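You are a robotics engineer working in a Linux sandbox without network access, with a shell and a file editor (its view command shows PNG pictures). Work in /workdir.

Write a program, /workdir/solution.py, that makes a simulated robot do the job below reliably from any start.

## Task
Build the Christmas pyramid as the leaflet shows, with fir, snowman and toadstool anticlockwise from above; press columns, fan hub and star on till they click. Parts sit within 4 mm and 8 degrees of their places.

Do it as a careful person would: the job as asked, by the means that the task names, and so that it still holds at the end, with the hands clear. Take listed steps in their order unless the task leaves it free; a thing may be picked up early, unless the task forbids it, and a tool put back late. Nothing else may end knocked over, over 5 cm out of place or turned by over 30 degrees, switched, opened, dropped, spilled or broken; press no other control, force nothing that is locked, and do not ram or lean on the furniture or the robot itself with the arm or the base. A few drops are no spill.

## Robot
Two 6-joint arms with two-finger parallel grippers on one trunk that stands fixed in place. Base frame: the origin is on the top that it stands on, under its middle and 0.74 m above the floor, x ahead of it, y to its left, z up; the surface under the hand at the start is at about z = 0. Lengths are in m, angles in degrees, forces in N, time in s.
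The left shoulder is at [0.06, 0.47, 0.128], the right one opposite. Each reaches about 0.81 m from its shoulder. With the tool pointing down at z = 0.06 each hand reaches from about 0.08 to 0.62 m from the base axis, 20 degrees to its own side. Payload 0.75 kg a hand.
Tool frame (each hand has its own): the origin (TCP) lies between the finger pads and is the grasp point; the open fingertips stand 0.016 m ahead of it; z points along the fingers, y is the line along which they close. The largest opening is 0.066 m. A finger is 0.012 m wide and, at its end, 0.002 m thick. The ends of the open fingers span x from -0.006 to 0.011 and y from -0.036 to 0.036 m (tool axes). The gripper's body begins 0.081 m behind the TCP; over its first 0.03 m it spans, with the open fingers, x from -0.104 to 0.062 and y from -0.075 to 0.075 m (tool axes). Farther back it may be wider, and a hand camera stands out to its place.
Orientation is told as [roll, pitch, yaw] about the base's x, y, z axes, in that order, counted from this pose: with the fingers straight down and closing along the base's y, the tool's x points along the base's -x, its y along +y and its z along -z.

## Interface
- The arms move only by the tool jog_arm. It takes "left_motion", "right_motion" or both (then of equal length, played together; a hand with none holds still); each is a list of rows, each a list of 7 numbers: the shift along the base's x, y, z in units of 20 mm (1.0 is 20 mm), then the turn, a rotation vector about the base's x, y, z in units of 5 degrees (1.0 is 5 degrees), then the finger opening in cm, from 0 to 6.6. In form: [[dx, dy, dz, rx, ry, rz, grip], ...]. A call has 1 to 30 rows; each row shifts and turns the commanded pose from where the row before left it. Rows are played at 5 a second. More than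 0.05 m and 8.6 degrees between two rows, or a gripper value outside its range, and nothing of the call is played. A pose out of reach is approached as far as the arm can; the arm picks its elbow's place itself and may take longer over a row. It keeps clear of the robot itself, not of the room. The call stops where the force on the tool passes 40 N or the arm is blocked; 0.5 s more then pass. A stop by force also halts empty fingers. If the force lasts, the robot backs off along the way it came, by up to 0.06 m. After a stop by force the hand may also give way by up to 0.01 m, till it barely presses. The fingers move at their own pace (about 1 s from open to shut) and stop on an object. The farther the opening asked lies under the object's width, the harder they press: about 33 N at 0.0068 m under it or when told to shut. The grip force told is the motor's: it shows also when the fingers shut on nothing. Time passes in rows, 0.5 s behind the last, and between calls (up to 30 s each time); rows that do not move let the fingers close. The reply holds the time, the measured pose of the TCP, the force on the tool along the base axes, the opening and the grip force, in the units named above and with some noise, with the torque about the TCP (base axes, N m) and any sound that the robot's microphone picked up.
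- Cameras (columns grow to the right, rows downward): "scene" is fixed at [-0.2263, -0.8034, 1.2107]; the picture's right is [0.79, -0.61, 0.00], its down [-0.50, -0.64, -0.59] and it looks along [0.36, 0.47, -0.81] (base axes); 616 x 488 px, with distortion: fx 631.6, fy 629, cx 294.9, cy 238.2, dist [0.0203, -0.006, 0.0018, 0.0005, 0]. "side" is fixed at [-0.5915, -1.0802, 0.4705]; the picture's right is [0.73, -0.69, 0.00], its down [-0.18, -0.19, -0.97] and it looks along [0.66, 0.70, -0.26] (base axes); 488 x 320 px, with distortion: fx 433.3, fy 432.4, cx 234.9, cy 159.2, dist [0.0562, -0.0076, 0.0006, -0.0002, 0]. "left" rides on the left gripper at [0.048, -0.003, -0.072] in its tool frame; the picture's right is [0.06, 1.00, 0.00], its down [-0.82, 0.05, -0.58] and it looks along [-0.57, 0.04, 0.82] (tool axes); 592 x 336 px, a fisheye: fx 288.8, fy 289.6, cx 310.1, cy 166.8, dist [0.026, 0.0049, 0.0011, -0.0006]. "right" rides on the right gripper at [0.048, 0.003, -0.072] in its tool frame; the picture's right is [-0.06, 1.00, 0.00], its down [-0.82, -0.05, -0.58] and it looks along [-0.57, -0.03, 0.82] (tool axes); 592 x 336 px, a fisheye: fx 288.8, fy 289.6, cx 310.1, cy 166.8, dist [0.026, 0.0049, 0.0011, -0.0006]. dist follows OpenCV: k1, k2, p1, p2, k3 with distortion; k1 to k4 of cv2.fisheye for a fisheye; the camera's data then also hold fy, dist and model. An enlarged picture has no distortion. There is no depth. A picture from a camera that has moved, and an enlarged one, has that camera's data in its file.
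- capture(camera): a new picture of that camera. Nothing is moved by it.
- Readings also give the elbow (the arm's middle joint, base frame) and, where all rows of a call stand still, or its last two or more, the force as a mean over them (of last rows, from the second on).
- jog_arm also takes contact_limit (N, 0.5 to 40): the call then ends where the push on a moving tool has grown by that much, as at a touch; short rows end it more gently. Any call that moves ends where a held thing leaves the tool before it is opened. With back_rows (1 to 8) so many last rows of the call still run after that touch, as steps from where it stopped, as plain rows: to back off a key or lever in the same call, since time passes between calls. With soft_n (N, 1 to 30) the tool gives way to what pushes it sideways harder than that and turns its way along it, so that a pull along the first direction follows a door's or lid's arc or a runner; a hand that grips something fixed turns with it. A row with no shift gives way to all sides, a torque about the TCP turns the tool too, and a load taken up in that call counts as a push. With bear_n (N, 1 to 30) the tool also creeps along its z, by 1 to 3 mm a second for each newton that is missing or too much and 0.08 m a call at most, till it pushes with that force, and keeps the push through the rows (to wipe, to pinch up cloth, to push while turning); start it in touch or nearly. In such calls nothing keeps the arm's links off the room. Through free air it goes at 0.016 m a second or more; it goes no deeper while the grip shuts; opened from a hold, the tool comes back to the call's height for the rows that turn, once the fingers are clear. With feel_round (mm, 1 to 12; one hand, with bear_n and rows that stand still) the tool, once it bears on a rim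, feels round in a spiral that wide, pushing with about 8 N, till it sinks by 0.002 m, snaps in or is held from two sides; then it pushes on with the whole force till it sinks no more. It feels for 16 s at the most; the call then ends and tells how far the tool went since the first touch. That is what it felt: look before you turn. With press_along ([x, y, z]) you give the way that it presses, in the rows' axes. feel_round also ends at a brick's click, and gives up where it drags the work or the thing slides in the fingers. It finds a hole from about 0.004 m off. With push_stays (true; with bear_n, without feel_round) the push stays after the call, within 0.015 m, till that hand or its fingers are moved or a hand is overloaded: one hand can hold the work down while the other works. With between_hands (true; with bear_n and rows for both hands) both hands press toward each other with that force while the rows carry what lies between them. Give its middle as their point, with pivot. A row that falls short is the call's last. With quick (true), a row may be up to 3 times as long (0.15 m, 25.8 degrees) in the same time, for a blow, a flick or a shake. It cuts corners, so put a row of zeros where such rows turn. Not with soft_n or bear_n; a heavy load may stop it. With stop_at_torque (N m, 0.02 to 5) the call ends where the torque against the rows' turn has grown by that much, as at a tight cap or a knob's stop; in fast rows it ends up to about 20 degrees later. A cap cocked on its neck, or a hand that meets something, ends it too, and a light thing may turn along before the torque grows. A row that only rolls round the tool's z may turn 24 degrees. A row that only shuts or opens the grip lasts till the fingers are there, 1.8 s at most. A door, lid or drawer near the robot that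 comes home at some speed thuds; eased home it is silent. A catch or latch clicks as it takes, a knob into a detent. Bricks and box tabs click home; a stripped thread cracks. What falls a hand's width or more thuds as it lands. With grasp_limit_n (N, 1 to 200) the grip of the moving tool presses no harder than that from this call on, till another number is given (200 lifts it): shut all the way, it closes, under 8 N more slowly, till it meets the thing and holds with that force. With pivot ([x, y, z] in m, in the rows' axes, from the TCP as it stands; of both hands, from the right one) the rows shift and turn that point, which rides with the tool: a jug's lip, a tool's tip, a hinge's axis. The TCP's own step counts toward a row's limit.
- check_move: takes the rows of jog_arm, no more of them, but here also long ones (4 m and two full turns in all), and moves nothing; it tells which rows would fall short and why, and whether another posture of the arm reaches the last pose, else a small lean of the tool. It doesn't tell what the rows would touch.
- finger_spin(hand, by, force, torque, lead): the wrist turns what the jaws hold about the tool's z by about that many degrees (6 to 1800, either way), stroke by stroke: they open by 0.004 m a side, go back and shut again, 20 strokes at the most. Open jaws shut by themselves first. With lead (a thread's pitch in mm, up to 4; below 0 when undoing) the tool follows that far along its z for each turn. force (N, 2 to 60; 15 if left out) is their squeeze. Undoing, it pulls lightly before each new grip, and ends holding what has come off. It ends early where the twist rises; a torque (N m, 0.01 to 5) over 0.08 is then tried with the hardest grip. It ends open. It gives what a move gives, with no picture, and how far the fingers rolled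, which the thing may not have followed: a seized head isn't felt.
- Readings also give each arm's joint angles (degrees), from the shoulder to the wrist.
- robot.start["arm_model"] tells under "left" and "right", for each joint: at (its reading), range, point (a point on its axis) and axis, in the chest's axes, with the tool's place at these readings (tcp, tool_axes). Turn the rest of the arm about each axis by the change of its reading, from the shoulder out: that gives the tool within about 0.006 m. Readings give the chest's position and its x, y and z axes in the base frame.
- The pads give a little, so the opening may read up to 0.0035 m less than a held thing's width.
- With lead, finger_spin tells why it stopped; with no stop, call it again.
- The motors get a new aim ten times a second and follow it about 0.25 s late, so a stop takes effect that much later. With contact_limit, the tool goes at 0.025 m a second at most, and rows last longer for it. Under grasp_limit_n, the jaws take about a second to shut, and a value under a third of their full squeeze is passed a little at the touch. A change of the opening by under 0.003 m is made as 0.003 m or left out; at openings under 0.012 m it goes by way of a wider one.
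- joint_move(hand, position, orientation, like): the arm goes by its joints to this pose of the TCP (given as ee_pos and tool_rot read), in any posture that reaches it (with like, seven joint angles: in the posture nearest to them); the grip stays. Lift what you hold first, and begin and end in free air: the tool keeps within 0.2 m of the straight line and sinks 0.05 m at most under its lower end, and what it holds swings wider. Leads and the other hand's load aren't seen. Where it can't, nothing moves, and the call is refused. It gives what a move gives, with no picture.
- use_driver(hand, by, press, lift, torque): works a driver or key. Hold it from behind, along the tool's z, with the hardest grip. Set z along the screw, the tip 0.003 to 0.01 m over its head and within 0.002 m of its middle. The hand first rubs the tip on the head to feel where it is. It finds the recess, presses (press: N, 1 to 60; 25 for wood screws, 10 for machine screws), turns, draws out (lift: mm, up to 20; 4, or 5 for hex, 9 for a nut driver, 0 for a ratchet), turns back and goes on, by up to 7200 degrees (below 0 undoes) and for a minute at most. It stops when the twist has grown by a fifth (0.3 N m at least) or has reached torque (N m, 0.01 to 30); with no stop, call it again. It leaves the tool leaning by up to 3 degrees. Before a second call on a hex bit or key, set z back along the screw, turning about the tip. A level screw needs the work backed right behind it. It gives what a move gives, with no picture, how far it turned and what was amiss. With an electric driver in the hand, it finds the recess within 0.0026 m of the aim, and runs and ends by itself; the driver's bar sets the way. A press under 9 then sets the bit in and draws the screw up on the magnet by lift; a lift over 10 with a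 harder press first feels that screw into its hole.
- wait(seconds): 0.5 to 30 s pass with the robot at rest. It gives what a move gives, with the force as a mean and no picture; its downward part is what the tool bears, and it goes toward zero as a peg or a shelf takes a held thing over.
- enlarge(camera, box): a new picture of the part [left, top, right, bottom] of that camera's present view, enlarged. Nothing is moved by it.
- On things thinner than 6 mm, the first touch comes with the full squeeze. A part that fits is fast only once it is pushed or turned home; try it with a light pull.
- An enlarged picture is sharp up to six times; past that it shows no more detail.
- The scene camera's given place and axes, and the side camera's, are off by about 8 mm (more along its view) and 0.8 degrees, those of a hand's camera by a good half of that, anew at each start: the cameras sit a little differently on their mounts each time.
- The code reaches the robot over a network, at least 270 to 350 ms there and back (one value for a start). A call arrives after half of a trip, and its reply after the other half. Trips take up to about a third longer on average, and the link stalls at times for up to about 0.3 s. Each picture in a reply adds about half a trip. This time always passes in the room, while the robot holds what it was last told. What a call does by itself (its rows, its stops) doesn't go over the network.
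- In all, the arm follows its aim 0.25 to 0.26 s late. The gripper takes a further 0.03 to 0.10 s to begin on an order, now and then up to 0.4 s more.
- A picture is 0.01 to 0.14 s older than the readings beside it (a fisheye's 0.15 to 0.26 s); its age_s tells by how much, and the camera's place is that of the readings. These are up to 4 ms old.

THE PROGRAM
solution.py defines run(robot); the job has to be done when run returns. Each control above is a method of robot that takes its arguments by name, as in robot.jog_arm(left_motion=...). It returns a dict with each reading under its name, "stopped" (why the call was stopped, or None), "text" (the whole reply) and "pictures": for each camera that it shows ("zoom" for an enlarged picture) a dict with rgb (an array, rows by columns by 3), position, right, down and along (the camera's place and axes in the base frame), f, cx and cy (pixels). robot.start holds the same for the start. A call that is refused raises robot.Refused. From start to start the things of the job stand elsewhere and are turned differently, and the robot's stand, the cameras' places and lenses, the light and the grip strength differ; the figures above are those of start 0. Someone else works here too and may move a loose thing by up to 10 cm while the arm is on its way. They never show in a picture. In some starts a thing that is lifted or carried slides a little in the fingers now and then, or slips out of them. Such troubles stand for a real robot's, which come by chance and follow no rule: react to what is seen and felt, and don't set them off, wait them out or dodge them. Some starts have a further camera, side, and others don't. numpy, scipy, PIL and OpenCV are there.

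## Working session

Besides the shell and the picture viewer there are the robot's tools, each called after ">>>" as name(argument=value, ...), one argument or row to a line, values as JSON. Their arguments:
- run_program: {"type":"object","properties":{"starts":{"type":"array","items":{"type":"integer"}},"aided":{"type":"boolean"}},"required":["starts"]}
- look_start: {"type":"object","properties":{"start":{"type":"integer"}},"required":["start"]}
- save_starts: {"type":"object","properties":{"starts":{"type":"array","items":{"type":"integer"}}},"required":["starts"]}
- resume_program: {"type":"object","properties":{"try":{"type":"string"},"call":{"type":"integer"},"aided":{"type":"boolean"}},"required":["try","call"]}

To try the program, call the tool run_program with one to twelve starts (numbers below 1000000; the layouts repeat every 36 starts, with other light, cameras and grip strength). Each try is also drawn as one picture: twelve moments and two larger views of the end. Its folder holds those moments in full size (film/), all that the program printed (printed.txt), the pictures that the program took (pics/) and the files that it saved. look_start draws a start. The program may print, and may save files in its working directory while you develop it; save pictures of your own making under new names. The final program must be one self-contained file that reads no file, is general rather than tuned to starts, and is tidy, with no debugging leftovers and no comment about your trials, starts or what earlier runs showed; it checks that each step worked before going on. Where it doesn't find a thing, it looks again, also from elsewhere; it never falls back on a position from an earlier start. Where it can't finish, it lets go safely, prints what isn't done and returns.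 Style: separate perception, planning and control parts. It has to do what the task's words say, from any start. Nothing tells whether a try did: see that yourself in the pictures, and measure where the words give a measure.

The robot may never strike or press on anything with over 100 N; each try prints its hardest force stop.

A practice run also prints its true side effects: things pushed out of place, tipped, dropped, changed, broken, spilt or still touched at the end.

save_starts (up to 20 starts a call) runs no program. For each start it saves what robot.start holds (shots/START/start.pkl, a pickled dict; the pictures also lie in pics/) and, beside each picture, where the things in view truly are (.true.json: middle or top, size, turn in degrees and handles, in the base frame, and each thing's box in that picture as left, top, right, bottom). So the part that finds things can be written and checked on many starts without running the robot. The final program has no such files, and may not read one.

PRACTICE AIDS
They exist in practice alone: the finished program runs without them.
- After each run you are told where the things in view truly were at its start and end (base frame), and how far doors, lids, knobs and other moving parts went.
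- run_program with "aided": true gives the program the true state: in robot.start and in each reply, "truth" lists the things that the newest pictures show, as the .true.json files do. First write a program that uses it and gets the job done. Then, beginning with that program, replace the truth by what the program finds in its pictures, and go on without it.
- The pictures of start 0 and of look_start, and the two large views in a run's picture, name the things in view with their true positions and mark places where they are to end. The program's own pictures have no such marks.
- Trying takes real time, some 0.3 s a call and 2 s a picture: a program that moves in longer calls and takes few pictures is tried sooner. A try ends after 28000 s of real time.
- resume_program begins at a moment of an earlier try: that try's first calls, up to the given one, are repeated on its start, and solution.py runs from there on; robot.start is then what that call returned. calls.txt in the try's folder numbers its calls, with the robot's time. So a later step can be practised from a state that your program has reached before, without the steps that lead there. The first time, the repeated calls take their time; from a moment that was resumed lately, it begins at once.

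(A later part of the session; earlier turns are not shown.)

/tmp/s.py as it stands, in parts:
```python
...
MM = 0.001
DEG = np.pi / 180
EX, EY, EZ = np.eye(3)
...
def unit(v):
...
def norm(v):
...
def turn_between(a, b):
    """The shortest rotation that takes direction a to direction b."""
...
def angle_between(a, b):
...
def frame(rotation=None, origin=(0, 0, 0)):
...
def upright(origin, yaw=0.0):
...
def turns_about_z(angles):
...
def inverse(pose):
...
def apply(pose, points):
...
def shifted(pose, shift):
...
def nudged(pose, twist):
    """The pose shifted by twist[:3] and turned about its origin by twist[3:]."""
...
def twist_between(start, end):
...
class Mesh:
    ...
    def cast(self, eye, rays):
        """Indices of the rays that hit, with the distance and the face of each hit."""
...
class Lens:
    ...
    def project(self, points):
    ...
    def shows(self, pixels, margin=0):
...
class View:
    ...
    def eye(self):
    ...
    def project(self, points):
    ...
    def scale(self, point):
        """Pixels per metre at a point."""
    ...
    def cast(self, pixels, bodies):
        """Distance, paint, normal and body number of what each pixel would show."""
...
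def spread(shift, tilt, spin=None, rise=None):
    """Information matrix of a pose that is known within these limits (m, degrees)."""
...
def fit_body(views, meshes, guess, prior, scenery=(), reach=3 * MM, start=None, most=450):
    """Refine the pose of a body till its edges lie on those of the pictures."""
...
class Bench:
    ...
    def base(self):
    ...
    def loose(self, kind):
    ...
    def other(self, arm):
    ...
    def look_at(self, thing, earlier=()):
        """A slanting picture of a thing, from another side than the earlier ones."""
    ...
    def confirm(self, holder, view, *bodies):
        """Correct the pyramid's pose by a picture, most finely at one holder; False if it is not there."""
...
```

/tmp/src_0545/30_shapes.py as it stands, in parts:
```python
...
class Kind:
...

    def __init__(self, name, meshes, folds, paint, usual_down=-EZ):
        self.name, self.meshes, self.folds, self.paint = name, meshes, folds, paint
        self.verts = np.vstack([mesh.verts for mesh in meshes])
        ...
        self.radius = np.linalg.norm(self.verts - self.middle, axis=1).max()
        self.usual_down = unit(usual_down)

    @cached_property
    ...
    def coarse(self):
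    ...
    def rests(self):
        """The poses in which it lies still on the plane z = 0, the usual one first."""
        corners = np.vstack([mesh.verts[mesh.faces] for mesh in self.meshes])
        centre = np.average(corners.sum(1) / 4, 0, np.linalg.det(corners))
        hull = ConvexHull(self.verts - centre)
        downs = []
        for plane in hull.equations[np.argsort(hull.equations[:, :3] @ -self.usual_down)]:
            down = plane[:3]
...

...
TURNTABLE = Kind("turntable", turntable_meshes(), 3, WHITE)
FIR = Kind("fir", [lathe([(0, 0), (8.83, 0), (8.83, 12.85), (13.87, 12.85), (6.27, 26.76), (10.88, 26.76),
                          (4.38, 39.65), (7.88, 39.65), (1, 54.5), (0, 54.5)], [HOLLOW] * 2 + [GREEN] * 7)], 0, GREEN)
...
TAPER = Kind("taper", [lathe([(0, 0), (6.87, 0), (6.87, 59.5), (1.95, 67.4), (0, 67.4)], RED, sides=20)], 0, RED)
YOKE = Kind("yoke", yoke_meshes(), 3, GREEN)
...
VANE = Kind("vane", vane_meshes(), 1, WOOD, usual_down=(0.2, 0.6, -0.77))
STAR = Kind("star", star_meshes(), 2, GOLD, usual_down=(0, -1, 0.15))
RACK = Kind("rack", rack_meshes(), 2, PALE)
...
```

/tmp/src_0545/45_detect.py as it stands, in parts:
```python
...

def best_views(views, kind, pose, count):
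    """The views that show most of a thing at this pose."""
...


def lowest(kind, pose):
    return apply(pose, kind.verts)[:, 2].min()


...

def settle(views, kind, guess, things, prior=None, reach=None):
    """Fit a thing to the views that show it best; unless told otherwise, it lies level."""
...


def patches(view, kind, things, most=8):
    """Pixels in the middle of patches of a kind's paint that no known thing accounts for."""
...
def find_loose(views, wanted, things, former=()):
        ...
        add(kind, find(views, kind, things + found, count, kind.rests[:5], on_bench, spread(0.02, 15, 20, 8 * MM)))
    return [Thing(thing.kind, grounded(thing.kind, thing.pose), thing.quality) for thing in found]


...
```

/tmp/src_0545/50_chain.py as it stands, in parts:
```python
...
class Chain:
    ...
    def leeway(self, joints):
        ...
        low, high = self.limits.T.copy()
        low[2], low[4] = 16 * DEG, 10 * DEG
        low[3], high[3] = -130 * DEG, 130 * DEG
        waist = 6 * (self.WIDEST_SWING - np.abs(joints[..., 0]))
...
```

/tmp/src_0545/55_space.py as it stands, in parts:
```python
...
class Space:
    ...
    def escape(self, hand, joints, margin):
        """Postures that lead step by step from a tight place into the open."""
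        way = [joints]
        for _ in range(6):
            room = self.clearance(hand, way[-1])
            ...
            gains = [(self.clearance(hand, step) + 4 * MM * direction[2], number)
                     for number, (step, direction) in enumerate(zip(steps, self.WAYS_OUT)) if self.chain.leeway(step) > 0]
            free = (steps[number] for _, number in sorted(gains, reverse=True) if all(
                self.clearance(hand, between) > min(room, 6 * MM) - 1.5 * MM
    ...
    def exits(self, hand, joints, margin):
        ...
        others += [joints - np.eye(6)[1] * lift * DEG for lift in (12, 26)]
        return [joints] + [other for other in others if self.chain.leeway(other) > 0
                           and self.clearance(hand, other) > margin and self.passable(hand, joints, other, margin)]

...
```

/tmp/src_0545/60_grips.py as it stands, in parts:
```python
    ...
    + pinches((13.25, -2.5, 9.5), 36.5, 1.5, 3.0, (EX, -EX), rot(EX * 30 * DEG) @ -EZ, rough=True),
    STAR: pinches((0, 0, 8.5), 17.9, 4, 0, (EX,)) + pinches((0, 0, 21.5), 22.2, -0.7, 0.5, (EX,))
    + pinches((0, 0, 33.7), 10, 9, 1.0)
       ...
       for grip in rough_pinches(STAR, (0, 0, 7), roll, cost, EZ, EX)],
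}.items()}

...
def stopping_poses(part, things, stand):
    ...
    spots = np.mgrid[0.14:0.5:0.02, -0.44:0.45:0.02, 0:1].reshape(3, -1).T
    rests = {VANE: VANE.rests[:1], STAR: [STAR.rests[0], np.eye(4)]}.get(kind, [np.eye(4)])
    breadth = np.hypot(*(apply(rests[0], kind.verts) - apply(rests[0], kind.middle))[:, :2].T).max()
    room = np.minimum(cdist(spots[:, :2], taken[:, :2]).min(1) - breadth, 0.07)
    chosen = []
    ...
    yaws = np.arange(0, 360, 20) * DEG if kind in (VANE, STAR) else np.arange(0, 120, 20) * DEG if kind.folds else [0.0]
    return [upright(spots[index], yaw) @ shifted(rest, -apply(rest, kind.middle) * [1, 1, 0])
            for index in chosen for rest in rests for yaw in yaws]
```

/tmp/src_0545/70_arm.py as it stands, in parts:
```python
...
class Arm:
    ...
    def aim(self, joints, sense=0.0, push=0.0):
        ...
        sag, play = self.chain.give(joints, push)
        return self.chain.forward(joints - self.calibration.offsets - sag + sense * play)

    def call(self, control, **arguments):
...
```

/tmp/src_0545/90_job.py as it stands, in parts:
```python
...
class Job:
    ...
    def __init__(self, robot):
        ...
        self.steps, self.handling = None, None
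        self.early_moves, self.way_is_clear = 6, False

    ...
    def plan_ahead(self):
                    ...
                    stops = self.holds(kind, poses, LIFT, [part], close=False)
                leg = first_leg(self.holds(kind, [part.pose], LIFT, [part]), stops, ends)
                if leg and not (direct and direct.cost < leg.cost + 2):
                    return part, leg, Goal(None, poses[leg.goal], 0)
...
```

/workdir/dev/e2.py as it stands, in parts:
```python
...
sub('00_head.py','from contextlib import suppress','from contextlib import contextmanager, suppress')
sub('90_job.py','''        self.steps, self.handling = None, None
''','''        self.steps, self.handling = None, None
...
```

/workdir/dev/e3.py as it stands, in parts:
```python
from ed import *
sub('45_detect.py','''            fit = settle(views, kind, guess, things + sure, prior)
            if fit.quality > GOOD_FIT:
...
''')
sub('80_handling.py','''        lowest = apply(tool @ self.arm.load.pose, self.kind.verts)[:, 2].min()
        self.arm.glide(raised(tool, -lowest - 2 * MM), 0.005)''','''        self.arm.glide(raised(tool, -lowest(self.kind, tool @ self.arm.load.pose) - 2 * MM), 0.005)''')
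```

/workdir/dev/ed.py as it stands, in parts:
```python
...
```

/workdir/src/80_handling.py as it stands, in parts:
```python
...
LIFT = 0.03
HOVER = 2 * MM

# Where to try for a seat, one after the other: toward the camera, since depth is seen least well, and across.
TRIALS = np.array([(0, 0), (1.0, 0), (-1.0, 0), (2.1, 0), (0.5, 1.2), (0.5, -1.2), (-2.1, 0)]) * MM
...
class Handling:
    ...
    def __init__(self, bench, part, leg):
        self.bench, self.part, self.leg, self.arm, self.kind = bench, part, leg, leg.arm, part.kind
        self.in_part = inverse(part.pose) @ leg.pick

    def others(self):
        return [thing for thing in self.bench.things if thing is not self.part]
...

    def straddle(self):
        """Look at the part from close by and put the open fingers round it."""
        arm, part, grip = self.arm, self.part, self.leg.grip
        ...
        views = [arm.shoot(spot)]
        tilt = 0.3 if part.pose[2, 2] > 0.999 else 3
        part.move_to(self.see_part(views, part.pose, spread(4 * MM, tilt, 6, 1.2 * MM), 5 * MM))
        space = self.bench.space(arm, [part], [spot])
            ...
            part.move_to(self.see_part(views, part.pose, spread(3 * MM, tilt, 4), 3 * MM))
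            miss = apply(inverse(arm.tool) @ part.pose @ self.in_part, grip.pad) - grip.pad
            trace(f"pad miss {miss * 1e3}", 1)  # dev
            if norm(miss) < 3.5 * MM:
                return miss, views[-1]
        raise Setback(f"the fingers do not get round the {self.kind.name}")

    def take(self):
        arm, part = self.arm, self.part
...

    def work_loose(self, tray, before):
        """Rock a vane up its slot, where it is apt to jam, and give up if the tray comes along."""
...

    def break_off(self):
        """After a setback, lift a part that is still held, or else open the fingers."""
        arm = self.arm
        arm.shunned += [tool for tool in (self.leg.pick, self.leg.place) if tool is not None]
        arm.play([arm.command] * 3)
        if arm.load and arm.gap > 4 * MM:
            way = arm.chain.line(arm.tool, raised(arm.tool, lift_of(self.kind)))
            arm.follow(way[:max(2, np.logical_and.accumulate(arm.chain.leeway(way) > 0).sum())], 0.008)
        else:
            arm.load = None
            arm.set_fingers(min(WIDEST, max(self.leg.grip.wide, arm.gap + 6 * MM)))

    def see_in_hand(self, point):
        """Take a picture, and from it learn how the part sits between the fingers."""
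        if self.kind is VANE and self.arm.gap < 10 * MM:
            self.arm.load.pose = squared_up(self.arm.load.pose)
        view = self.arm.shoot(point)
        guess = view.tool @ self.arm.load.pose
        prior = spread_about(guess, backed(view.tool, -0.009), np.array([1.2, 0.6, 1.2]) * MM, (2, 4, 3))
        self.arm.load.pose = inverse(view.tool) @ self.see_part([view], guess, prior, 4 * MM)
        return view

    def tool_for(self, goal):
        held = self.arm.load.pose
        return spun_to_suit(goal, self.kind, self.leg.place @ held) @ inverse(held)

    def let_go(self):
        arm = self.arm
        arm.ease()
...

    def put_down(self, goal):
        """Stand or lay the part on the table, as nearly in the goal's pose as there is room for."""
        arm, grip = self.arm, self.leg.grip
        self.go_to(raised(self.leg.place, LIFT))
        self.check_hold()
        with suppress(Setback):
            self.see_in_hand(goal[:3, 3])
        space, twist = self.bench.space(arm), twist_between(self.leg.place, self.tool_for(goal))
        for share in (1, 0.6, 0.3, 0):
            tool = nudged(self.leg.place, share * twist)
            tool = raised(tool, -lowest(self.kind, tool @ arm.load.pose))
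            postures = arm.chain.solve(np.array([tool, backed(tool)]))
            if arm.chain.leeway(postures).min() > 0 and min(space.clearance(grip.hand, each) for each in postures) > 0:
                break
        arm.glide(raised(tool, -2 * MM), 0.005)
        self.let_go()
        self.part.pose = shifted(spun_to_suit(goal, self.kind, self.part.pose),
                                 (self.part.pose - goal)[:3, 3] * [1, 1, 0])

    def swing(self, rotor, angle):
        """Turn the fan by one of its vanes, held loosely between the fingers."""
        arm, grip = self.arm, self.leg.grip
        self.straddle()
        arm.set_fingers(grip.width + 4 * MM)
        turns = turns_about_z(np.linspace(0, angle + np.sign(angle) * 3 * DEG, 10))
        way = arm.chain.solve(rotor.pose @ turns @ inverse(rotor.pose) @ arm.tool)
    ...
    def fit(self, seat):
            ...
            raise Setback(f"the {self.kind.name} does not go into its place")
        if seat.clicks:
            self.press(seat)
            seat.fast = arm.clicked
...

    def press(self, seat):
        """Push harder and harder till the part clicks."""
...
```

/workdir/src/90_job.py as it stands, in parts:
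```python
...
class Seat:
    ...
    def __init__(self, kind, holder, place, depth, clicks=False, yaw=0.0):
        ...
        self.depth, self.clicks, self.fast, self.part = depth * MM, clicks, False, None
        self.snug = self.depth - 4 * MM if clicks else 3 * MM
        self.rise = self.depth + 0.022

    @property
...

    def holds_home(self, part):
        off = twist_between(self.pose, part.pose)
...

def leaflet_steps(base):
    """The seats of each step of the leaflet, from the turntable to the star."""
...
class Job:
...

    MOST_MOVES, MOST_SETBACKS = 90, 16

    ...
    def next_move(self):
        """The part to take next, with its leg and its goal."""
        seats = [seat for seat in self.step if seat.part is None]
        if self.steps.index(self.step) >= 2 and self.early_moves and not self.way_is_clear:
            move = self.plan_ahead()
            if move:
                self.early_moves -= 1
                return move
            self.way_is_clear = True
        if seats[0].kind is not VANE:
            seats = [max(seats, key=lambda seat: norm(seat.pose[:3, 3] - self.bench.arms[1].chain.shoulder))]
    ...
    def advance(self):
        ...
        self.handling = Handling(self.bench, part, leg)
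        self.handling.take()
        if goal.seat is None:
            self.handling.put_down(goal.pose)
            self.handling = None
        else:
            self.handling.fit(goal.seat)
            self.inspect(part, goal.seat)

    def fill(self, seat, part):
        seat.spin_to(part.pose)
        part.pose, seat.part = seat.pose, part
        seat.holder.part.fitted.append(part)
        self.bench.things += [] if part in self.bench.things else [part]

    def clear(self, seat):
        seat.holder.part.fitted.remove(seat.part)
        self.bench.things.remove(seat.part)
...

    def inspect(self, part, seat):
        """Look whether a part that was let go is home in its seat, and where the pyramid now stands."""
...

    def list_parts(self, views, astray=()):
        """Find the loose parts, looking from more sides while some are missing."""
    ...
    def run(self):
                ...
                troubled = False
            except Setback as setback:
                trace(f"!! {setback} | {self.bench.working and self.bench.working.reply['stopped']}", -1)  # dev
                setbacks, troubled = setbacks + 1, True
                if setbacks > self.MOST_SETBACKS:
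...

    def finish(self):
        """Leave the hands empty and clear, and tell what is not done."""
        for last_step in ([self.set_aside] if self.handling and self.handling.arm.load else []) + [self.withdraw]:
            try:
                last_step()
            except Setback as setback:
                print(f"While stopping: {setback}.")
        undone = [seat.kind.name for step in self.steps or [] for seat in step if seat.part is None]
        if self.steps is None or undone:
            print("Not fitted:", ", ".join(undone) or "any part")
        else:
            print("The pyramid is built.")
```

```bash
cd /workdir/dev; cat > e1.py <<'E'
from ed import *
# --- shapes: symmetric rest for the star
sub('30_shapes.py','''    def __init__(self, name, meshes, folds, paint, usual_down=-EZ):
''','''    def __init__(self, name, meshes, folds, paint, usual_down=-EZ, rocks=False):
''')
sub('30_shapes.py','''        self.usual_down = unit(usual_down)
''','''        self.usual_down, self.rocks = unit(usual_down), rocks
''')
sub('30_shapes.py','''        """The poses in which it lies still on the plane z = 0, the usual one first."""
''','''        """The poses in which it lies on the plane z = 0, the usual one first; the mean one if it rocks."""
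''')
sub('30_shapes.py','''        downs = []
''','''        downs = [self.usual_down] if self.rocks else []
''')
sub('30_shapes.py','usual_down=(0, -1, 0.15))','usual_down=(0, -0.985, 0.17), rocks=True)')

# --- detection
between('45_detect.py','def best_views','def lowest','''def best_views(views, kind, pose, count, scenery=()):
    """The views that show most of a thing at this pose."""
    points = apply(pose, kind.coarse[::max(1, len(kind.coarse) // 30)])
    worth = []
    for view in views:
        pixels = view.project(points)
        shown = view.lens.shows(pixels)
        if shown.any():
            shown &= view.cast(pixels, [*view.riders, *scenery])[0] > np.linalg.norm(points - view.eye, axis=1) - 0.015
        worth.append(shown.mean() ** 2 * view.scale(points.mean(0)))
    return [views[i] for i in np.argsort(worth)[::-1][:count] if worth[i] > 0.1 * max(worth)]


''')
between('45_detect.py','def settle','def patches','''def at_rest(kind, pose):
    """The nearest pose in which a thing can lie on the bare table."""
    ups = np.array([rest[2, :3] @ turn[:3, :3] for rest in kind.rests for turn in turns_about_z(kind.turns)])
    middle = frame(None, apply(pose, kind.middle))
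    pose = middle @ frame(turn_between(pose[:3, :3] @ ups[np.argmax(ups @ pose[2, :3])], EZ)) @ inverse(middle) @ pose
    return shifted(pose, -EZ * lowest(kind, pose))


def settle(views, kind, guess, things, prior=None, reach=None):
    """Fit a thing to the views that show it best; unless told otherwise, it lies level.

    A small thing is also judged in each view on its own, since the views' poses are a little off."""
    prior = spread(0.02, 0.3, 20, 0.15 * MM) if prior is None else prior
    scenery = bodies_near(things, kind, guess)
    views = best_views(views, kind, guess, 3, scenery)
    fit = fit_body(views, kind.meshes, guess, prior, scenery, reach or max(6 * MM, 0.1 * kind.radius), most=260)
    if kind.radius < 0.06 and len(views) > 1 and 0.3 < fit.quality < 0.7:
        singly = [fit_body([view], kind.meshes, fit.pose, spread(2 * MM, 0.3, 1, 0.15 * MM), scenery, most=260)
                  for view in views]
        quality = np.average([each.quality for each in singly], weights=[each.count + 1 for each in singly])
        fit = fit._replace(quality=max(fit.quality, quality - 0.03))
    return fit


def brought_to_rest(views, thing, others):
    """The thing as it lies on the table, unless it may lie on or against one of the others."""
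    kind, rest = thing.kind, at_rest(thing.kind, thing.pose)
    plan = apply(thing.pose, kind.coarse)[:, :2]
    astray = np.abs(apply(rest, kind.verts) - apply(thing.pose, kind.verts)).max()
    if (astray < 3 * MM or angle_between(rest[2, :3], thing.pose[2, :3]) > 25 * DEG
            or any(cdist(plan, apply(other.pose, other.kind.coarse)[:, :2]).min() < 7 * MM for other in others)):
        return Thing(kind, grounded(kind, thing.pose), thing.quality)
    fit = settle(views, kind, rest, others, reach=9 * MM)
    return Thing(kind, fit.pose if fit.quality > 0.3 else rest, thing.quality)


''')
sub('45_detect.py','''    return [Thing(thing.kind, grounded(thing.kind, thing.pose), thing.quality) for thing in found]
''','''    return [brought_to_rest(views, thing, things + [other for other in found if other is not thing]) for thing in found]
''')

# --- joints
sub('50_chain.py','''        low[2], low[4] = 16 * DEG, 10 * DEG
''','''        low[2], low[4], high[4] = 16 * DEG, 10 * DEG, high[4] - 4 * DEG
''')
sub('70_arm.py','''        return self.chain.forward(joints - self.calibration.offsets - sag + sense * play)
''','''        low, high = self.chain.limits.T
        return self.chain.forward(np.clip(joints - self.calibration.offsets - sag + sense * play, low + DEG, high - DEG))
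''')
sub('55_space.py','''        way = [joints]
        for _ in range(6):''','''        way, least = [joints], min(0, self.chain.leeway(joints) - 2 * DEG)
        for _ in range(6):''')
sub('55_space.py','''                     for number, (step, direction) in enumerate(zip(steps, self.WAYS_OUT)) if self.chain.leeway(step) > 0]''',
'''                     for number, (step, direction) in enumerate(zip(steps, self.WAYS_OUT))
                     if self.chain.leeway(step) > least]''')
sub('55_space.py','''        return [joints] + [other for other in others if self.chain.leeway(other) > 0
''','''        least = min(0, self.chain.leeway(joints) - 2 * DEG)
        return [joints] + [other for other in others if self.chain.leeway(other) > least
''')

# --- star grips
between('60_grips.py','    STAR: pinches((0, 0, 8.5)','}.items()}','''    STAR: pinches((0, 0, 19.5), 22.2, 3.8, 0, (EX,)) + pinches((0, 0, 33.7), 10, 9, 1.0)
    + [grip for roll in (0, -16, 16, -25, 25, -34, 34)
       for grip in rough_pinches(STAR, (0, 0, 7), roll, 1 + (roll / 14) ** 2, EZ, EX)],
''')
sub('60_grips.py','''    rests = {VANE: VANE.rests[:1], STAR: [STAR.rests[0], np.eye(4)]}.get(kind, [np.eye(4)])
    breadth = np.hypot(*(apply(rests[0], kind.verts) - apply(rests[0], kind.middle))[:, :2].T).max()
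''','''    rest = kind.rests[0] if kind in (VANE, STAR) else np.eye(4)
    rest = shifted(rest, -apply(rest, kind.middle) * [1, 1, 0])
    breadth = np.hypot(*apply(rest, kind.verts)[:, :2].T).max()
''')
sub('60_grips.py','''    return [upright(spots[index], yaw) @ shifted(rest, -apply(rest, kind.middle) * [1, 1, 0])
            for index in chosen for rest in rests for yaw in yaws]''','''    return [upright(spots[index], yaw) @ rest for index in chosen for yaw in yaws]''')

# --- handling
H='80_handling.py'
sub(H,'''HOVER = 2 * MM
''','''HOVER = 2 * MM
EMPTY_GAP = 2.5 * MM
''')
sub(H,'''        self.in_part = inverse(part.pose) @ leg.pick
''','''        self.in_part = inverse(part.pose) @ leg.pick
        self.caught = False
''')
sub(H,'''        tilt = 0.3 if part.pose[2, 2] > 0.999 else 3
''','''        tilt = 0.3 if part.pose[2, 2] > 0.999 or self.kind.rocks else 3
''')
sub(H,'''            miss = apply(inverse(arm.tool) @ part.pose @ self.in_part, grip.pad) - grip.pad
            trace(f"pad miss {miss * 1e3}", 1)  # dev
            if norm(miss) < 3.5 * MM:
                return miss, views[-1]
''','''            trace(f"pad miss {self.pad_miss() * 1e3}", 1)  # dev
            if norm(self.pad_miss()) < 3.5 * MM:
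                return views[-1]
''')
sub(H,'''    def straddle(self):
''','''    def pad_miss(self):
        """Where the spot to be gripped lies from the middle between the pads (tool axes)."""
        pad = self.leg.grip.pad
        return apply(inverse(self.arm.tool) @ self.part.pose @ self.in_part, pad) - pad

    def straddle(self):
''')
between(H,'    def take(self):','    def work_loose','''    def grasp(self):
        """Shut the fingers on the part; returns the last picture of it."""
        arm, part = self.arm, self.part
        view = self.straddle()
        if self.kind.rocks and part.pose[2, 2] < 0.9:
            arm.bear(5)
            trace(f"dipped {self.pad_miss() * 1e3} F{arm.reading('ft_force')}", 1)  # dev
        held = shifted(inverse(arm.tool) @ part.pose, -EY * self.pad_miss()[1])
        arm.set_fingers(0.0)
        self.check_hold()
        self.bench.things.remove(part)
        arm.load = Thing(self.kind, held)
        return view

    def take(self):
        """Lift the part; should it slide off its grip, set it back at once."""
        arm, part = self.arm, self.part
        view = self.grasp()
        above = raised(arm.tool, lift_of(self.kind))
        for tray in self.bench.loose(TRAY):
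            if self.kind is VANE and part.pose[2, 3] > 0.022 and norm(tray.middle - part.pose[:3, 3]) < 0.085:
                self.work_loose(tray, view)
        arm.glide(above, 0.008)
        if not self.holding and arm.gap > EMPTY_GAP:
            trace(f"slid: gap {arm.gap * 1e3:.1f}", 0)  # dev
            self.feel_down(lift_of(self.kind))
            self.let_go()
            raise Setback(f"the {self.kind.name} slid in the fingers")
        self.check_hold()

''')
between(H,'    def break_off(self):','    def see_in_hand','''    def break_off(self):
        """After a setback, lift a part that is still held and free, or else open the fingers."""
        arm = self.arm
        arm.shunned += [tool for tool in (self.leg.pick, self.leg.place) if tool is not None]
        arm.play([arm.command] * 3)
        if arm.load and arm.gap > EMPTY_GAP and not self.caught:
            way = arm.chain.line(arm.tool, raised(arm.tool, lift_of(self.kind)))
            way = way[np.logical_and.accumulate(arm.chain.leeway(way) > -5 * DEG)]
            if len(way) > 1:
                arm.follow(way, 0.008)
        else:
            self.open()

    def open(self):
        self.arm.load = None
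        if self.arm.opening < self.leg.grip.wide:
            self.arm.set_fingers(min(WIDEST, max(self.leg.grip.wide, self.arm.gap + 6 * MM)))

    def feel_down(self, depth):
        """Lower the part step by step, by this depth at most, till it stands on something."""
        start = self.arm.tool
        for drop in np.linspace(0, depth, 2 + int(depth / (6 * MM)))[1:]:
            self.arm.glide(raised(start, -drop), 0.004)
            trace(f"feel down {drop * 1e3:.0f}: {(start - self.arm.tool)[2, 3] * 1e3:.1f}", 1)  # dev
            if (start - self.arm.tool)[2, 3] < drop - 4 * MM:
                return

''')
sub(H,'''        arm.load = None
        arm.set_fingers(self.leg.grip.wide)
        arm.glide(backed(arm.tool), 0.012)

    def put_down''','''        self.open()
        arm.glide(backed(arm.tool), 0.012)

    def put_down''')
between(H,'    def put_down(self','    def swing','''    def put_down(self, goal):
        """Stand or lay the part on the table, as nearly in the goal's pose as there is room for."""
        arm, grip = self.arm, self.leg.grip
        self.go_to(raised(self.leg.place, LIFT if self.holding else 2 * LIFT))
        if arm.gap < EMPTY_GAP:
            raise Setback(f"the {self.kind.name} is not between the fingers")
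        try:
            self.check_hold()
            self.see_in_hand(goal[:3, 3])
        except Setback:
            self.feel_down((arm.tool - self.leg.place)[2, 3] + 2 * MM)
        else:
            space, twist = self.bench.space(arm), twist_between(self.leg.place, self.tool_for(goal))
            for share in (1, 0.6, 0.3, 0):
                tool = nudged(self.leg.place, share * twist)
                tool = raised(tool, -lowest(self.kind, tool @ arm.load.pose))
                postures = arm.chain.solve(np.array([tool, backed(tool)]))
                if arm.chain.leeway(postures).min() > 0 and min(space.clearance(grip.hand, each) for each in postures) > 0:
                    break
            arm.glide(raised(tool, -2 * MM), 0.005)
        self.let_go()
        self.part.pose = shifted(spun_to_suit(goal, self.kind, self.part.pose),
                                 (self.part.pose - goal)[:3, 3] * [1, 1, 0])

''')
between(H,'''        if seat.clicks:
            self.press(seat)''','    def press(self','''        self.push_home(seat)

    def sink(self, seat, tool):
        """Lower the part in short steps for as long as it follows; True if it got well in."""
        for left in np.r_[np.arange(seat.depth - 4.5 * MM, 2 * MM, -6 * MM), -1 * MM]:
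            self.arm.glide(raised(tool, left), 0.003)
            trace(f"sink to {left * 1e3:.1f}: at {self.height_over(seat.pose) * 1e3:.1f} off {((self.arm.tool @ self.arm.load.pose) - seat.pose)[:2, 3] * 1e3} F{self.arm.reading('ft_force')} {sounds(self.arm)}", 1)  # dev
            if self.height_over(seat.pose) > left + 3 * MM:
                self.arm.bear(5)
                trace(f" bear: at {self.height_over(seat.pose) * 1e3:.1f} F{self.arm.reading('ft_force')} {sounds(self.arm)}", 1)  # dev
            self.caught = self.height_over(seat.pose) < seat.snug
            if self.height_over(seat.pose) > left + 3 * MM:
                break
        return self.caught

    def push_home(self, seat):
        """Push a part that has entered its seat the rest of the way, and let go."""
        if seat.clicks:
            self.press(seat)
            seat.fast = self.arm.clicked
        else:
            for push in (8, 12):
                if self.height_over(seat.pose) > 2.2 * MM:
                    self.arm.bear(push)
                    trace(f" push {push}: at {self.height_over(seat.pose) * 1e3:.1f}", 1)  # dev
        seat.spin_to(self.arm.tool @ self.arm.load.pose)
        self.let_go()

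    def shove(self, seat):
        """Take hold again of a part that sits too high in its seat, and push it home."""
        self.caught, self.arm.clicked = True, False
        self.grasp()
        self.push_home(seat)

''')

# --- job
J='90_job.py'
sub(J,'''        self.snug = self.depth - 4 * MM if clicks else 3 * MM
        self.rise = self.depth + 0.022
''','''        self.snug = 3 * MM if kind in (TURNTABLE, TAPER, YOKE) else self.depth - 5 * MM
        self.rise, self.shoves = self.depth + 0.022, 0
''')
between(J,'    def holds_home','def leaflet_steps','''    def holds_home(self, part, slack=1.0):
        off = twist_between(self.pose, part.pose) / (slack + 0.15 * self.shoves)
        return self.fast if self.clicks else norm(off[:3]) < 2.8 * MM and norm(off[3:5]) < 5.5 * DEG

    def catches(self, part):
        """Whether a loose part has entered this seat, so that a push may bring it home."""
        off = twist_between(self.pose, part.pose)
        return self.shoves < 2 and norm(off[:2]) < 5 * MM and off[2] < self.snug + 2 * MM and norm(off[3:5]) < 12 * DEG


''')
sub(J,'MOST_MOVES, MOST_SETBACKS = 90, 16','MOST_MOVES, MOST_SETBACKS = 120, 20')
sub(J,'''        seats = [seat for seat in self.step if seat.part is None]
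        if self.steps.index''','''        seats = [seat for seat in self.step if seat.part is None]
        for seat, part in product(seats, self.bench.loose(seats[0].kind)):
            if seat.catches(part):
                holds = [each.bar_rough() for each in self.holds(part.kind, [part.pose], 0.0, [part])]
                leg = first_leg(holds, holds)
                if leg:
                    return part, leg, Goal(seat, seat.pose, 0)
        if self.steps.index''')
between(J,'''        self.handling.take()
        if goal.seat is None:''','    def fill(self','''        if goal.seat is None:
            self.handling.take()
            self.handling.put_down(goal.pose)
            self.handling = None
            return
        if goal.seat.catches(part):
            trace("shove", 0)  # dev
            goal.seat.shoves += 1
            self.handling.shove(goal.seat)
        else:
            self.handling.take()
            self.handling.fit(goal.seat)
        self.inspect(part, goal.seat)

''')
between(J,'    def inspect(self','    def list_parts','''    def examine(self, seat, things, slack=1.0):
        """Look at a seat from up to three sides, till a part is seen to be home there; returns what is seen."""
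        views, subject = [], seat.part or Thing(seat.kind, seat.pose)
        for _ in range(3):
            views.append(self.bench.look_at(subject, views))
            self.bench.confirm(seat.holder.part, views[-1])
            seen = seat.occupant(views, things)
            if seen and seat.holds_home(seen, slack):
                break
        return seen, views[-1]

    def inspect(self, part, seat):
        """Look whether a part that was let go is home in its seat, and where the pyramid now stands."""
        self.fill(seat, part)
        try:
            seen, view = self.examine(seat, self.bench.things)
            if not (seen and seat.holds_home(seen)):
                raise Setback(f"the {part.kind.name} is not seen to be home")
        except Setback:
            if not seat.fast:
                seat.holder.part.fitted.remove(part)
                seat.part = None
            raise
        seat.spin_to(seen.pose)
        part.pose, self.handling = seat.pose, None
        if part.kind in (TURNTABLE, HUB):
            self.bench.confirm(part, view)

    def review(self, step, views):
        """See anew which seats of a step are filled; returns the parts that sit there but are not home."""
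        bench, holder = self.bench, step[0].holder.part
        close = []
        for _ in range(2):
            close.append(bench.look_at(holder, close))
            bench.confirm(holder, close[-1])
        former = [seat for seat in step if seat.part and not seat.fast]
        for seat in former:
            self.clear(seat)
        if step[0].kind is FIR:
            def filled(pose):
                holder.move_to(pose)
                return sum(seat.occupant(close, bench.base.family) is not None for seat in step)

            holder.move_to(max(holder.pose @ turns_about_z(holder.kind.turns), key=filled))
        astray = []
        for seat in [seat for seat in step if seat.part is None]:
            slack = 1.5 if seat in former else 1.0
            seen = seat.occupant(views + close, bench.base.family)
            if (seen or seat in former) and not (seen and seat.holds_home(seen, slack)):
                seen = self.examine(seat, bench.base.family, slack)[0]
            if seen and seat.holds_home(seen, slack):
                self.fill(seat, seen)
            elif seen:
                astray.append(seen)
        return astray

''')
sub(J,'''            except Setback as setback:
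                trace(f"!! {setback} | {self.bench.working and self.bench.working.reply['stopped']}", -1)  # dev
''','''            except (Setback, ValueError) as setback:
                trace(f"!! {setback} | {self.bench.working and self.bench.working.reply['stopped']}", -1)  # dev
                isinstance(setback, Setback) or trace(__import__("traceback").format_exc(limit=-4), -1)  # dev
                print(f"Setback: {setback}; taking stock.")
''')
between(J,'    def finish(self','        undone =','''    def finish(self):
        """Leave the hands empty and clear, and tell what is not done."""
        handling = self.handling
        if handling and handling.arm.load:
            with suppress(Setback, ValueError):
                self.set_aside()
        if handling and handling.arm.load:
            with suppress(Setback, ValueError):
                handling.feel_down(handling.arm.tool[2, 3] - 0.02)
        try:
            if handling:
                handling.open()
            self.withdraw()
        except (Setback, ValueError) as setback:
            print(f"While stopping: {setback}.")
''')
E
python3 e1.py && python3 build.py /tmp/s.py && cat > g9.py <<'E'
from harness import *
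for g in GRIPS[STAR]:
    if not g.rough and g.width>.02: print((g.point*1e3).round(1), g.pose[:3,2].round(2), round(g.cost,1), (apply(STAR.rests[0]@g.pose,g.hand.corners)[:,2]-np.repeat(g.hand.slack,8)).min()*1e3)
print(len(GRIPS[STAR]),[r[2,:].round(3) for r in STAR.rests])
E
timeout 100 python3 g9.py; (timeout 500 python3 q3.py 0 2 3 7 9 > /tmp/q3a.txt &  timeout 500 python3 q3.py 8 12 13 14 17 > /tmp/q3b.txt; wait); cat /tmp/q3a.txt /tmp/q3b.txt
```

```text
2635 lines; longest 127
[ 0.   0.  19.5] [ 0. -1. -0.] 2.0 3.2829365991253674
[ 0.   0.  19.5] [ 0.   -0.98 -0.17] 1.6 2.609379291489834
[ 0.   0.  19.5] [ 0.   -0.94 -0.34] 1.2 2.0959047584786243
[ 0.   0.  19.5] [ 0.   -0.87 -0.5 ] 0.9 1.7581146639466354
[ 0.   0.  19.5] [ 0.   -0.77 -0.64] 0.6 -15.334412718155505
[ 0.   0.  19.5] [ 0.    0.77 -0.64] 1.4 -226.72315533944433
[ 0.   0.  19.5] [ 0.    0.87 -0.5 ] 1.2 -238.13397271217448
[ 0.   0.  19.5] [ 0.    0.94 -0.34] 1.3 -242.1913803633382
[ 0.   0.  19.5] [ 0.    0.98 -0.17] 1.6 -238.77209601460217
[ 0.   0.  19.5] [ 0.  1. -0.] 2.0 -240.90566910266318
153 [array([-0.   ,  0.985, -0.17 ,  0.011]), array([-0.588,  0.   , -0.809,  0.043]), array([-0.966,  0.127,  0.227,  0.009]), array([0., 0., 1., 0.])]
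0 tu:r20vc0 sn:r20vc0 to*:r0vc1 to:r20vc0 fi:r30vc1 va*:l20vRc12 st*:l100^Rc9 co:r20vc0 co:r20vc0 co:r20vc0 ta:r10^c4 ta:r10vc0 ta:r10vc0 yo:r0vc1 hu:l30vc1 va:l40vc1 va:l20vc1 va:l40vc5 turn-40 va:l20vc2 va:l30vc5 va*:l20vc6 turn-60 va:l20vc2 st:l60^c6
2 tu:l20vc0 to:r50vc3 fi:r30^c5 sn:r20vc0 va*:l19vRc5 va*:l35vRc4 va*:l40vRc8 st*:l100^Rc9 co:r50vc2 co:r30vc0 co:r20vc0 ta*:r20vc0 ta:l20vc0 ta:r40vc1 ta:r20vc0 yo:r20vc2 hu:l30vc1 va:l20vc1 va:l30vc1 va:l30vc2 va:l20vc4 turn60 va:l20^c4 va*:l10vc4 va:l30vc2 st:l60^c6
3 tu:r20vc0 sn:l30vc1 to:r20vc7 fi:r20vc0 va*:l35vRc4 st*:l100^Rc9 co:r30vc0 co:r30vc0 co:r20vc0 ta*:r20vc0 ta:l20vc0 ta:r10vc0 ta:r10vc0 yo:r10vc2 hu:l20vc1 va:l30vc1 va:l20vc2 va:l30vc2 va:l20vc3 va:l20^c3 va:l30^c7 st:l60^c6
7 tu:r20vc0 sn:r30vc1 to:r20vc3 fi:r20vc0 va*:l35^Rc4 st*:l110^Rc12 co:r30vc0 co:r30vc0 co:r20vc0 ta*:r20vc0 ta:l10vc0 ta:r10vc0 ta:r10vc0 yo:r10vc1 hu:l20vc1 va:l30vc1 va:l10vc3 va:l30vc3 va:l30vc4 va:l20^c4 turn-60 va:l30vc4 st:l60^c6
Traceback (most recent call last):
  File "/workdir/dev/q3.py", line 31, in <module>
    for n in map(int,sys.argv[1:]): print(n,' '.join(teleport(scene(n))),flush=True)
                                                              ~~~~~^^^
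  File "/workdir/dev/q3.py", line 9, in scene
    B.things=[Thing(K[k],p,q) for k,p,q in pickle.load(open(f'det_{n}.pkl','rb'))]; B.floor=0; B.working=B.arms[0]
                                                       ~~~~^^^^^^^^^^^^^^^^^^^^^
FileNotFoundError: [Errno 2] No such file or directory: 'det_8.pkl'
Traceback (most recent call last):
  File "/workdir/dev/q3.py", line 31, in <module>
    for n in map(int,sys.argv[1:]): print(n,' '.join(teleport(scene(n))),flush=True)
                                                              ~~~~~^^^
  File "/workdir/dev/q3.py", line 9, in scene
    B.things=[Thing(K[k],p,q) for k,p,q in pickle.load(open(f'det_{n}.pkl','rb'))]; B.floor=0; B.working=B.arms[0]
                                                       ~~~~^^^^^^^^^^^^^^^^^^^^^
FileNotFoundError: [Errno 2] No such file or directory: 'det_9.pkl'
```

```bash
cd /workdir/dev; ls det_*; ls -d ../runs/0[23]*/ | while read d; do n=$(ls $d | grep -c '^cp'); s=$(ls $d | grep -c '^stock'); [ $n -gt 0 ] && echo -n "$(basename $d):$n/$s "; done; echo; cat > q5.py <<'E'
"""offline planning from the first checkpoint of runs"""
from q3 import *
from multiprocessing import Pool
def one(name):
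    cps=sorted(glob.glob(f'/workdir/runs/{name}/cp*.pkl'),key=lambda f:int(f.split('/cp')[1][:-4]))
    class RB: pass
    job=loadjob(cps[0],RB()); B=job.bench
    for s in B.loose(STAR): s.pose=at_rest(STAR,s.pose)
    job.steps=leaflet_steps(B.base); t=time.time()
    return name+' '+' '.join(x for x in teleport(job) if ALL or x[:2] in('st','FA','va','tu') or '*' in x)+f' {time.time()-t:.0f}s'
ALL=False
if __name__=='__main__':
    for r in Pool(2).imap(one,sys.argv[1:]): print(r,flush=True)
E
timeout 560 python3 q5.py 032_start{44,45,46,47,48,49,50,53}
```

```text
det_0.pkl
det_1.pkl
det_10.pkl
det_2.pkl
det_3.pkl
det_4.pkl
det_5.pkl
det_7.pkl
020_start0:1/0 022_start0:4/0 023_start0:9/0 024_start0:6/0 025_start0:5/0 026_start0:2/4 028_start0:21/1 028_start1:24/6 028_start10:23/2 028_start17:25/3 028_start2:26/6 028_start3:22/3 028_start4:22/5 028_start5:24/4 028_start6:27/2 028_start7:19/3 030_start6:1/0 031_start6:3/0 032_start44:7/8 032_start45:28/13 032_start46:34/5 032_start47:36/7 032_start48:8/1 032_start49:34/4 032_start50:32/5 032_start53:27/13 
032_start44 tu:r20vc0 va*:l50vRc5 va*:l40vRc5 st*:l110^Rc9(6s) ta*:r20vc0 va:l30vc1 va:l20vc2 va:l30vc2 va:l30vc3 va:l30vc3 va*:l60^Rc6 va:l20vc2 st:l60^c6 21s
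032_start45 tu:r20vc0 va*:l22vRc4 va*:l22vRc4 st*:l100vRc8(4s) ta*:r20vc0 va:l30vc1 va:l30vc2 va:l30vc2 va:l10vc3 turn-60 va:l30vc3 va:l0vc5 st:l60^c6 14s
032_start46 tu:r20vc0 va*:l35vRc5 va*:r20vc2 st*:l100vRc8(4s) ta*:r20vc0 va:r30vc1 va:l40vc1 va:l20vc2 va:l30vc2 va:l20vc3 va:l10vc3 st:l60^c6 15s
032_start47 tu:r20vc0 to*:r0vc1 va*:l0^Rc12 ta*:r20vc0 va:l30vc1 va:l30vc2 va:l30vc4 va:l20^c4 turn-60 va:l20vc6 va*:l50vc4 va:l20vc2 st:l60^c6 13s
032_start48 tu:r20vc0 va*:l22vRc4 ta*:r20vc0 va:l20vc1 va:l20vc2 va:l30vc3 va:l10^c3 va:l10^c3 turn-60 va:l20^c4 st*:l130^Rc12(8s) st*:l100vRc8 st:l60^c6 21s
032_start49 tu:r20vc0 va*:l22vRc3 va*:l41^Rc5 va*:l35vRc4 va*:r20vc2 st*:l100vRc8(4s) ta*:r30vc1 va:l30vc1 va:r30vc1 va:l30vc2 va:l10vc2 va:l30vc3 va:l20^c3 st:l50^c6 14s
032_start50 tu:r20vc0 va*:l33vRc5 va*:l35vRc5(3s) st*:l110^Rc9 ta*:r20vc0 va:l20vc2 va:l10vc2 va:l30vc3 va:l20vc3 va:l20vc2 va:l30vc5 st:l50^c6 13s
032_start53 tu:r20vc0 va*:l18vRc5 ta*:r20vc0 va:l30vc1 va:l10vc2 va:l30vc3 va:l20vc3 va:l20vc3 va:l30vc3 st:l60^c7 10s
```

```bash
cd /workdir/dev; cat > e2.py <<'E'
from ed import *
J='90_job.py'
sub(J,'''                leg = first_leg(self.holds(kind, [part.pose], LIFT, [part]), stops, ends)
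''','''                starts = self.holds(kind, [part.pose], LIFT, [part])
                leg = first_leg(starts, stops, ends) or (None if direct else first_leg(starts, stops, stops, ends))
''')
sub(J,'self.way_is_clear = 6, False','self.way_is_clear = 9, False')
E
python3 e2.py; cat > ../solution.py <<'E'
import sys; sys.path.insert(0,'/workdir/dev')
from harness import *
def patch(job):
    def run():
        b=job.bench; job.prepare(); eng.checkpoint(job); done=0
        for i in range(6):
            if done>=3: break
            try:
                part=b.loose(STAR)[0]
                poses=stopping_poses(part,b.things,b.stand)
                mk=lambda: job.holds(STAR,poses,LIFT,[part],close=False)
                def only(hs):
                    for h in hs: h.costs[:,[g.rough or abs(g.pose[2,2])<.45 for g in h.grips]]=np.inf
                    return hs
                leg=first_leg(only(job.holds(STAR,[part.pose],LIFT,[part])),only(mk()))
                if leg is None: leg=first_leg(job.holds(STAR,[part.pose],LIFT,[part]),mk(),only(mk()))
                eng.trace(f"== star {eng.desc(leg)}",0)
                h=job.handling=Handling(b,part,leg); h.take(); done+=not leg.grip.rough
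                eng.trace(f"took gap {h.arm.gap*1e3:.1f}",0)
                if done==2 and not leg.grip.rough: h.see_in_hand(part.middle); h.feel_down(LIFT); h.let_go(); part.pose=at_rest(STAR,part.pose)
                else: h.put_down(poses[leg.goal])
                job.handling=None
            except Setback as e:
                eng.trace(f"!! {e}",-1); job.recover()
        job.advance(); job.advance()
        for _ in range(2):
            if any(s.part for s in job.step): break
            job.advance()
        seat=[s for s in job.step if s.part][0]; seat.holder.part.fitted.remove(seat.part); seat.part=None
        job.advance(); job.recover(); print([s.part is not None for s in job.step])
    job.run=run
def run(robot):
    devrun(robot,1000,level=0,patch=patch)
E
timeout 280 python3 d5.py '032_start*/stock1' '028_start*/stock1'
```

```text
032_start44   16s leaf[527. -10.] leaf42 rack66 tray77 turn73 yoke80 hub70 colu74 tape89 vane73 star62 toad75 fir77 snow72  
032_start45   15s leaf[ 536.   55.] leaf43 rack74 tray70 turn82 yoke92 hub66 colu76 tape92 vane81 star64 toad81 fir89 snow88  ['three-armed yoke']
032_start46   14s leaf[ 532.    8.] leaf74 rack74 tray67 turn81 yoke90 hub63 colu75 tape94 vane73 star53 toad71 fir91 snow88  
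032_start47   17s leaf[ 537.   10.] leaf84 rack64 tray79 turn77 yoke98 hub74 colu66 tape89 vane82 star76 toad67 fir79 snow87  
032_start48   17s leaf[496. -57.] leaf41 rack51 tray59 turn79 yoke82 hub70 colu72 tape82 vane75 star66 toad70 fir85 snow80  
032_start49   18s leaf[ 527.    7.] leaf36 rack51 tray84 turn70 yoke91 hub58 colu64 tape81 vane78 star63 toad70 fir75 snow71  
032_start50   18s leaf[537.  -3.] leaf72 rack65 tray74 turn80 yoke85 hub73 colu63 tape82 vane74 star66 toad63 fir74 snow88 ['vane'] ['fan vane']
032_start53   22s leaf[533.  -2.] leaf37 rack65 tray72 turn70 yoke95 hub70 colu70 tape87 vane55 star72 toad73 fir85 snow63  ['three-armed yoke']
028_start0    12s leaf[487. -16.] leaf38 rack74 tray64 turn85 yoke89 hub72 colu72 tape87 vane78 star78 toad77 fir82 snow84  ['three-armed yoke']
028_start1    41s leaf[ 535.   48.] leaf69 tray82 turn75 yoke71 hub66 vane73 star67 toad58 fir82 snow72 colu50 ['rack', 'column', 'taper'] ['thin taper', 'thin taper', 'thin taper', 'three-armed yoke', 'turned column']
028_start10   11s leaf[ 532.    4.] leaf68 rack72 tray73 turn81 yoke89 hub70 colu71 tape89 vane72 star64 toad73 fir90 snow86  
028_start17   14s leaf[534.  -3.] leaf33 rack62 tray73 turn72 yoke92 hub75 colu61 tape73 vane72 star74 toad62 fir72 snow68  ['three-armed yoke']
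028_start2    13s leaf[ 516.   85.] leaf40 rack59 tray75 turn80 yoke86 hub70 colu67 tape88 vane81 star64 toad66 fir82 snow77  
028_start3    20s leaf[ 537.   21.] leaf56 rack67 tray77 turn85 yoke92 hub72 colu63 tape88 vane77 star63 toad73 fir86 snow81  
028_start4    21s leaf[ 525.   15.] leaf61 rack61 tray71 turn76 yoke84 hub68 colu68 tape88 vane71 star65 toad73 fir86 snow80  ['three-armed yoke']
028_start5    16s leaf[ 532.   48.] leaf84 rack69 tray81 turn84 yoke90 hub79 colu72 tape91 vane58 star65 toad75 fir83 snow74  
028_start6    14s leaf[542. -69.] leaf63 rack59 tray76 turn90 yoke96 hub71 colu72 tape87 vane75 star61 toad63 fir87 snow72  
028_start7    11s leaf[537.  -1.] leaf75 rack60 tray75 turn77 yoke90 hub74 colu64 tape86 vane76 star74 toad73 fir87 snow79  ['three-armed yoke']
```

```bash
cd /workdir/dev; python3 - <<'E'
from ed import *
sub('45_detect.py','if kind.radius < 0.06 and len(views) > 1 and','if len(views) > 1 and')
sub('45_detect.py','A small thing is also judged','It is also judged')
E
nohup timeout 500 python3 d5.py '032_start*/stock1' '028_start*/stock1' > /tmp/d5.txt 2>&1 &
echo ok
```

```text
ok
```

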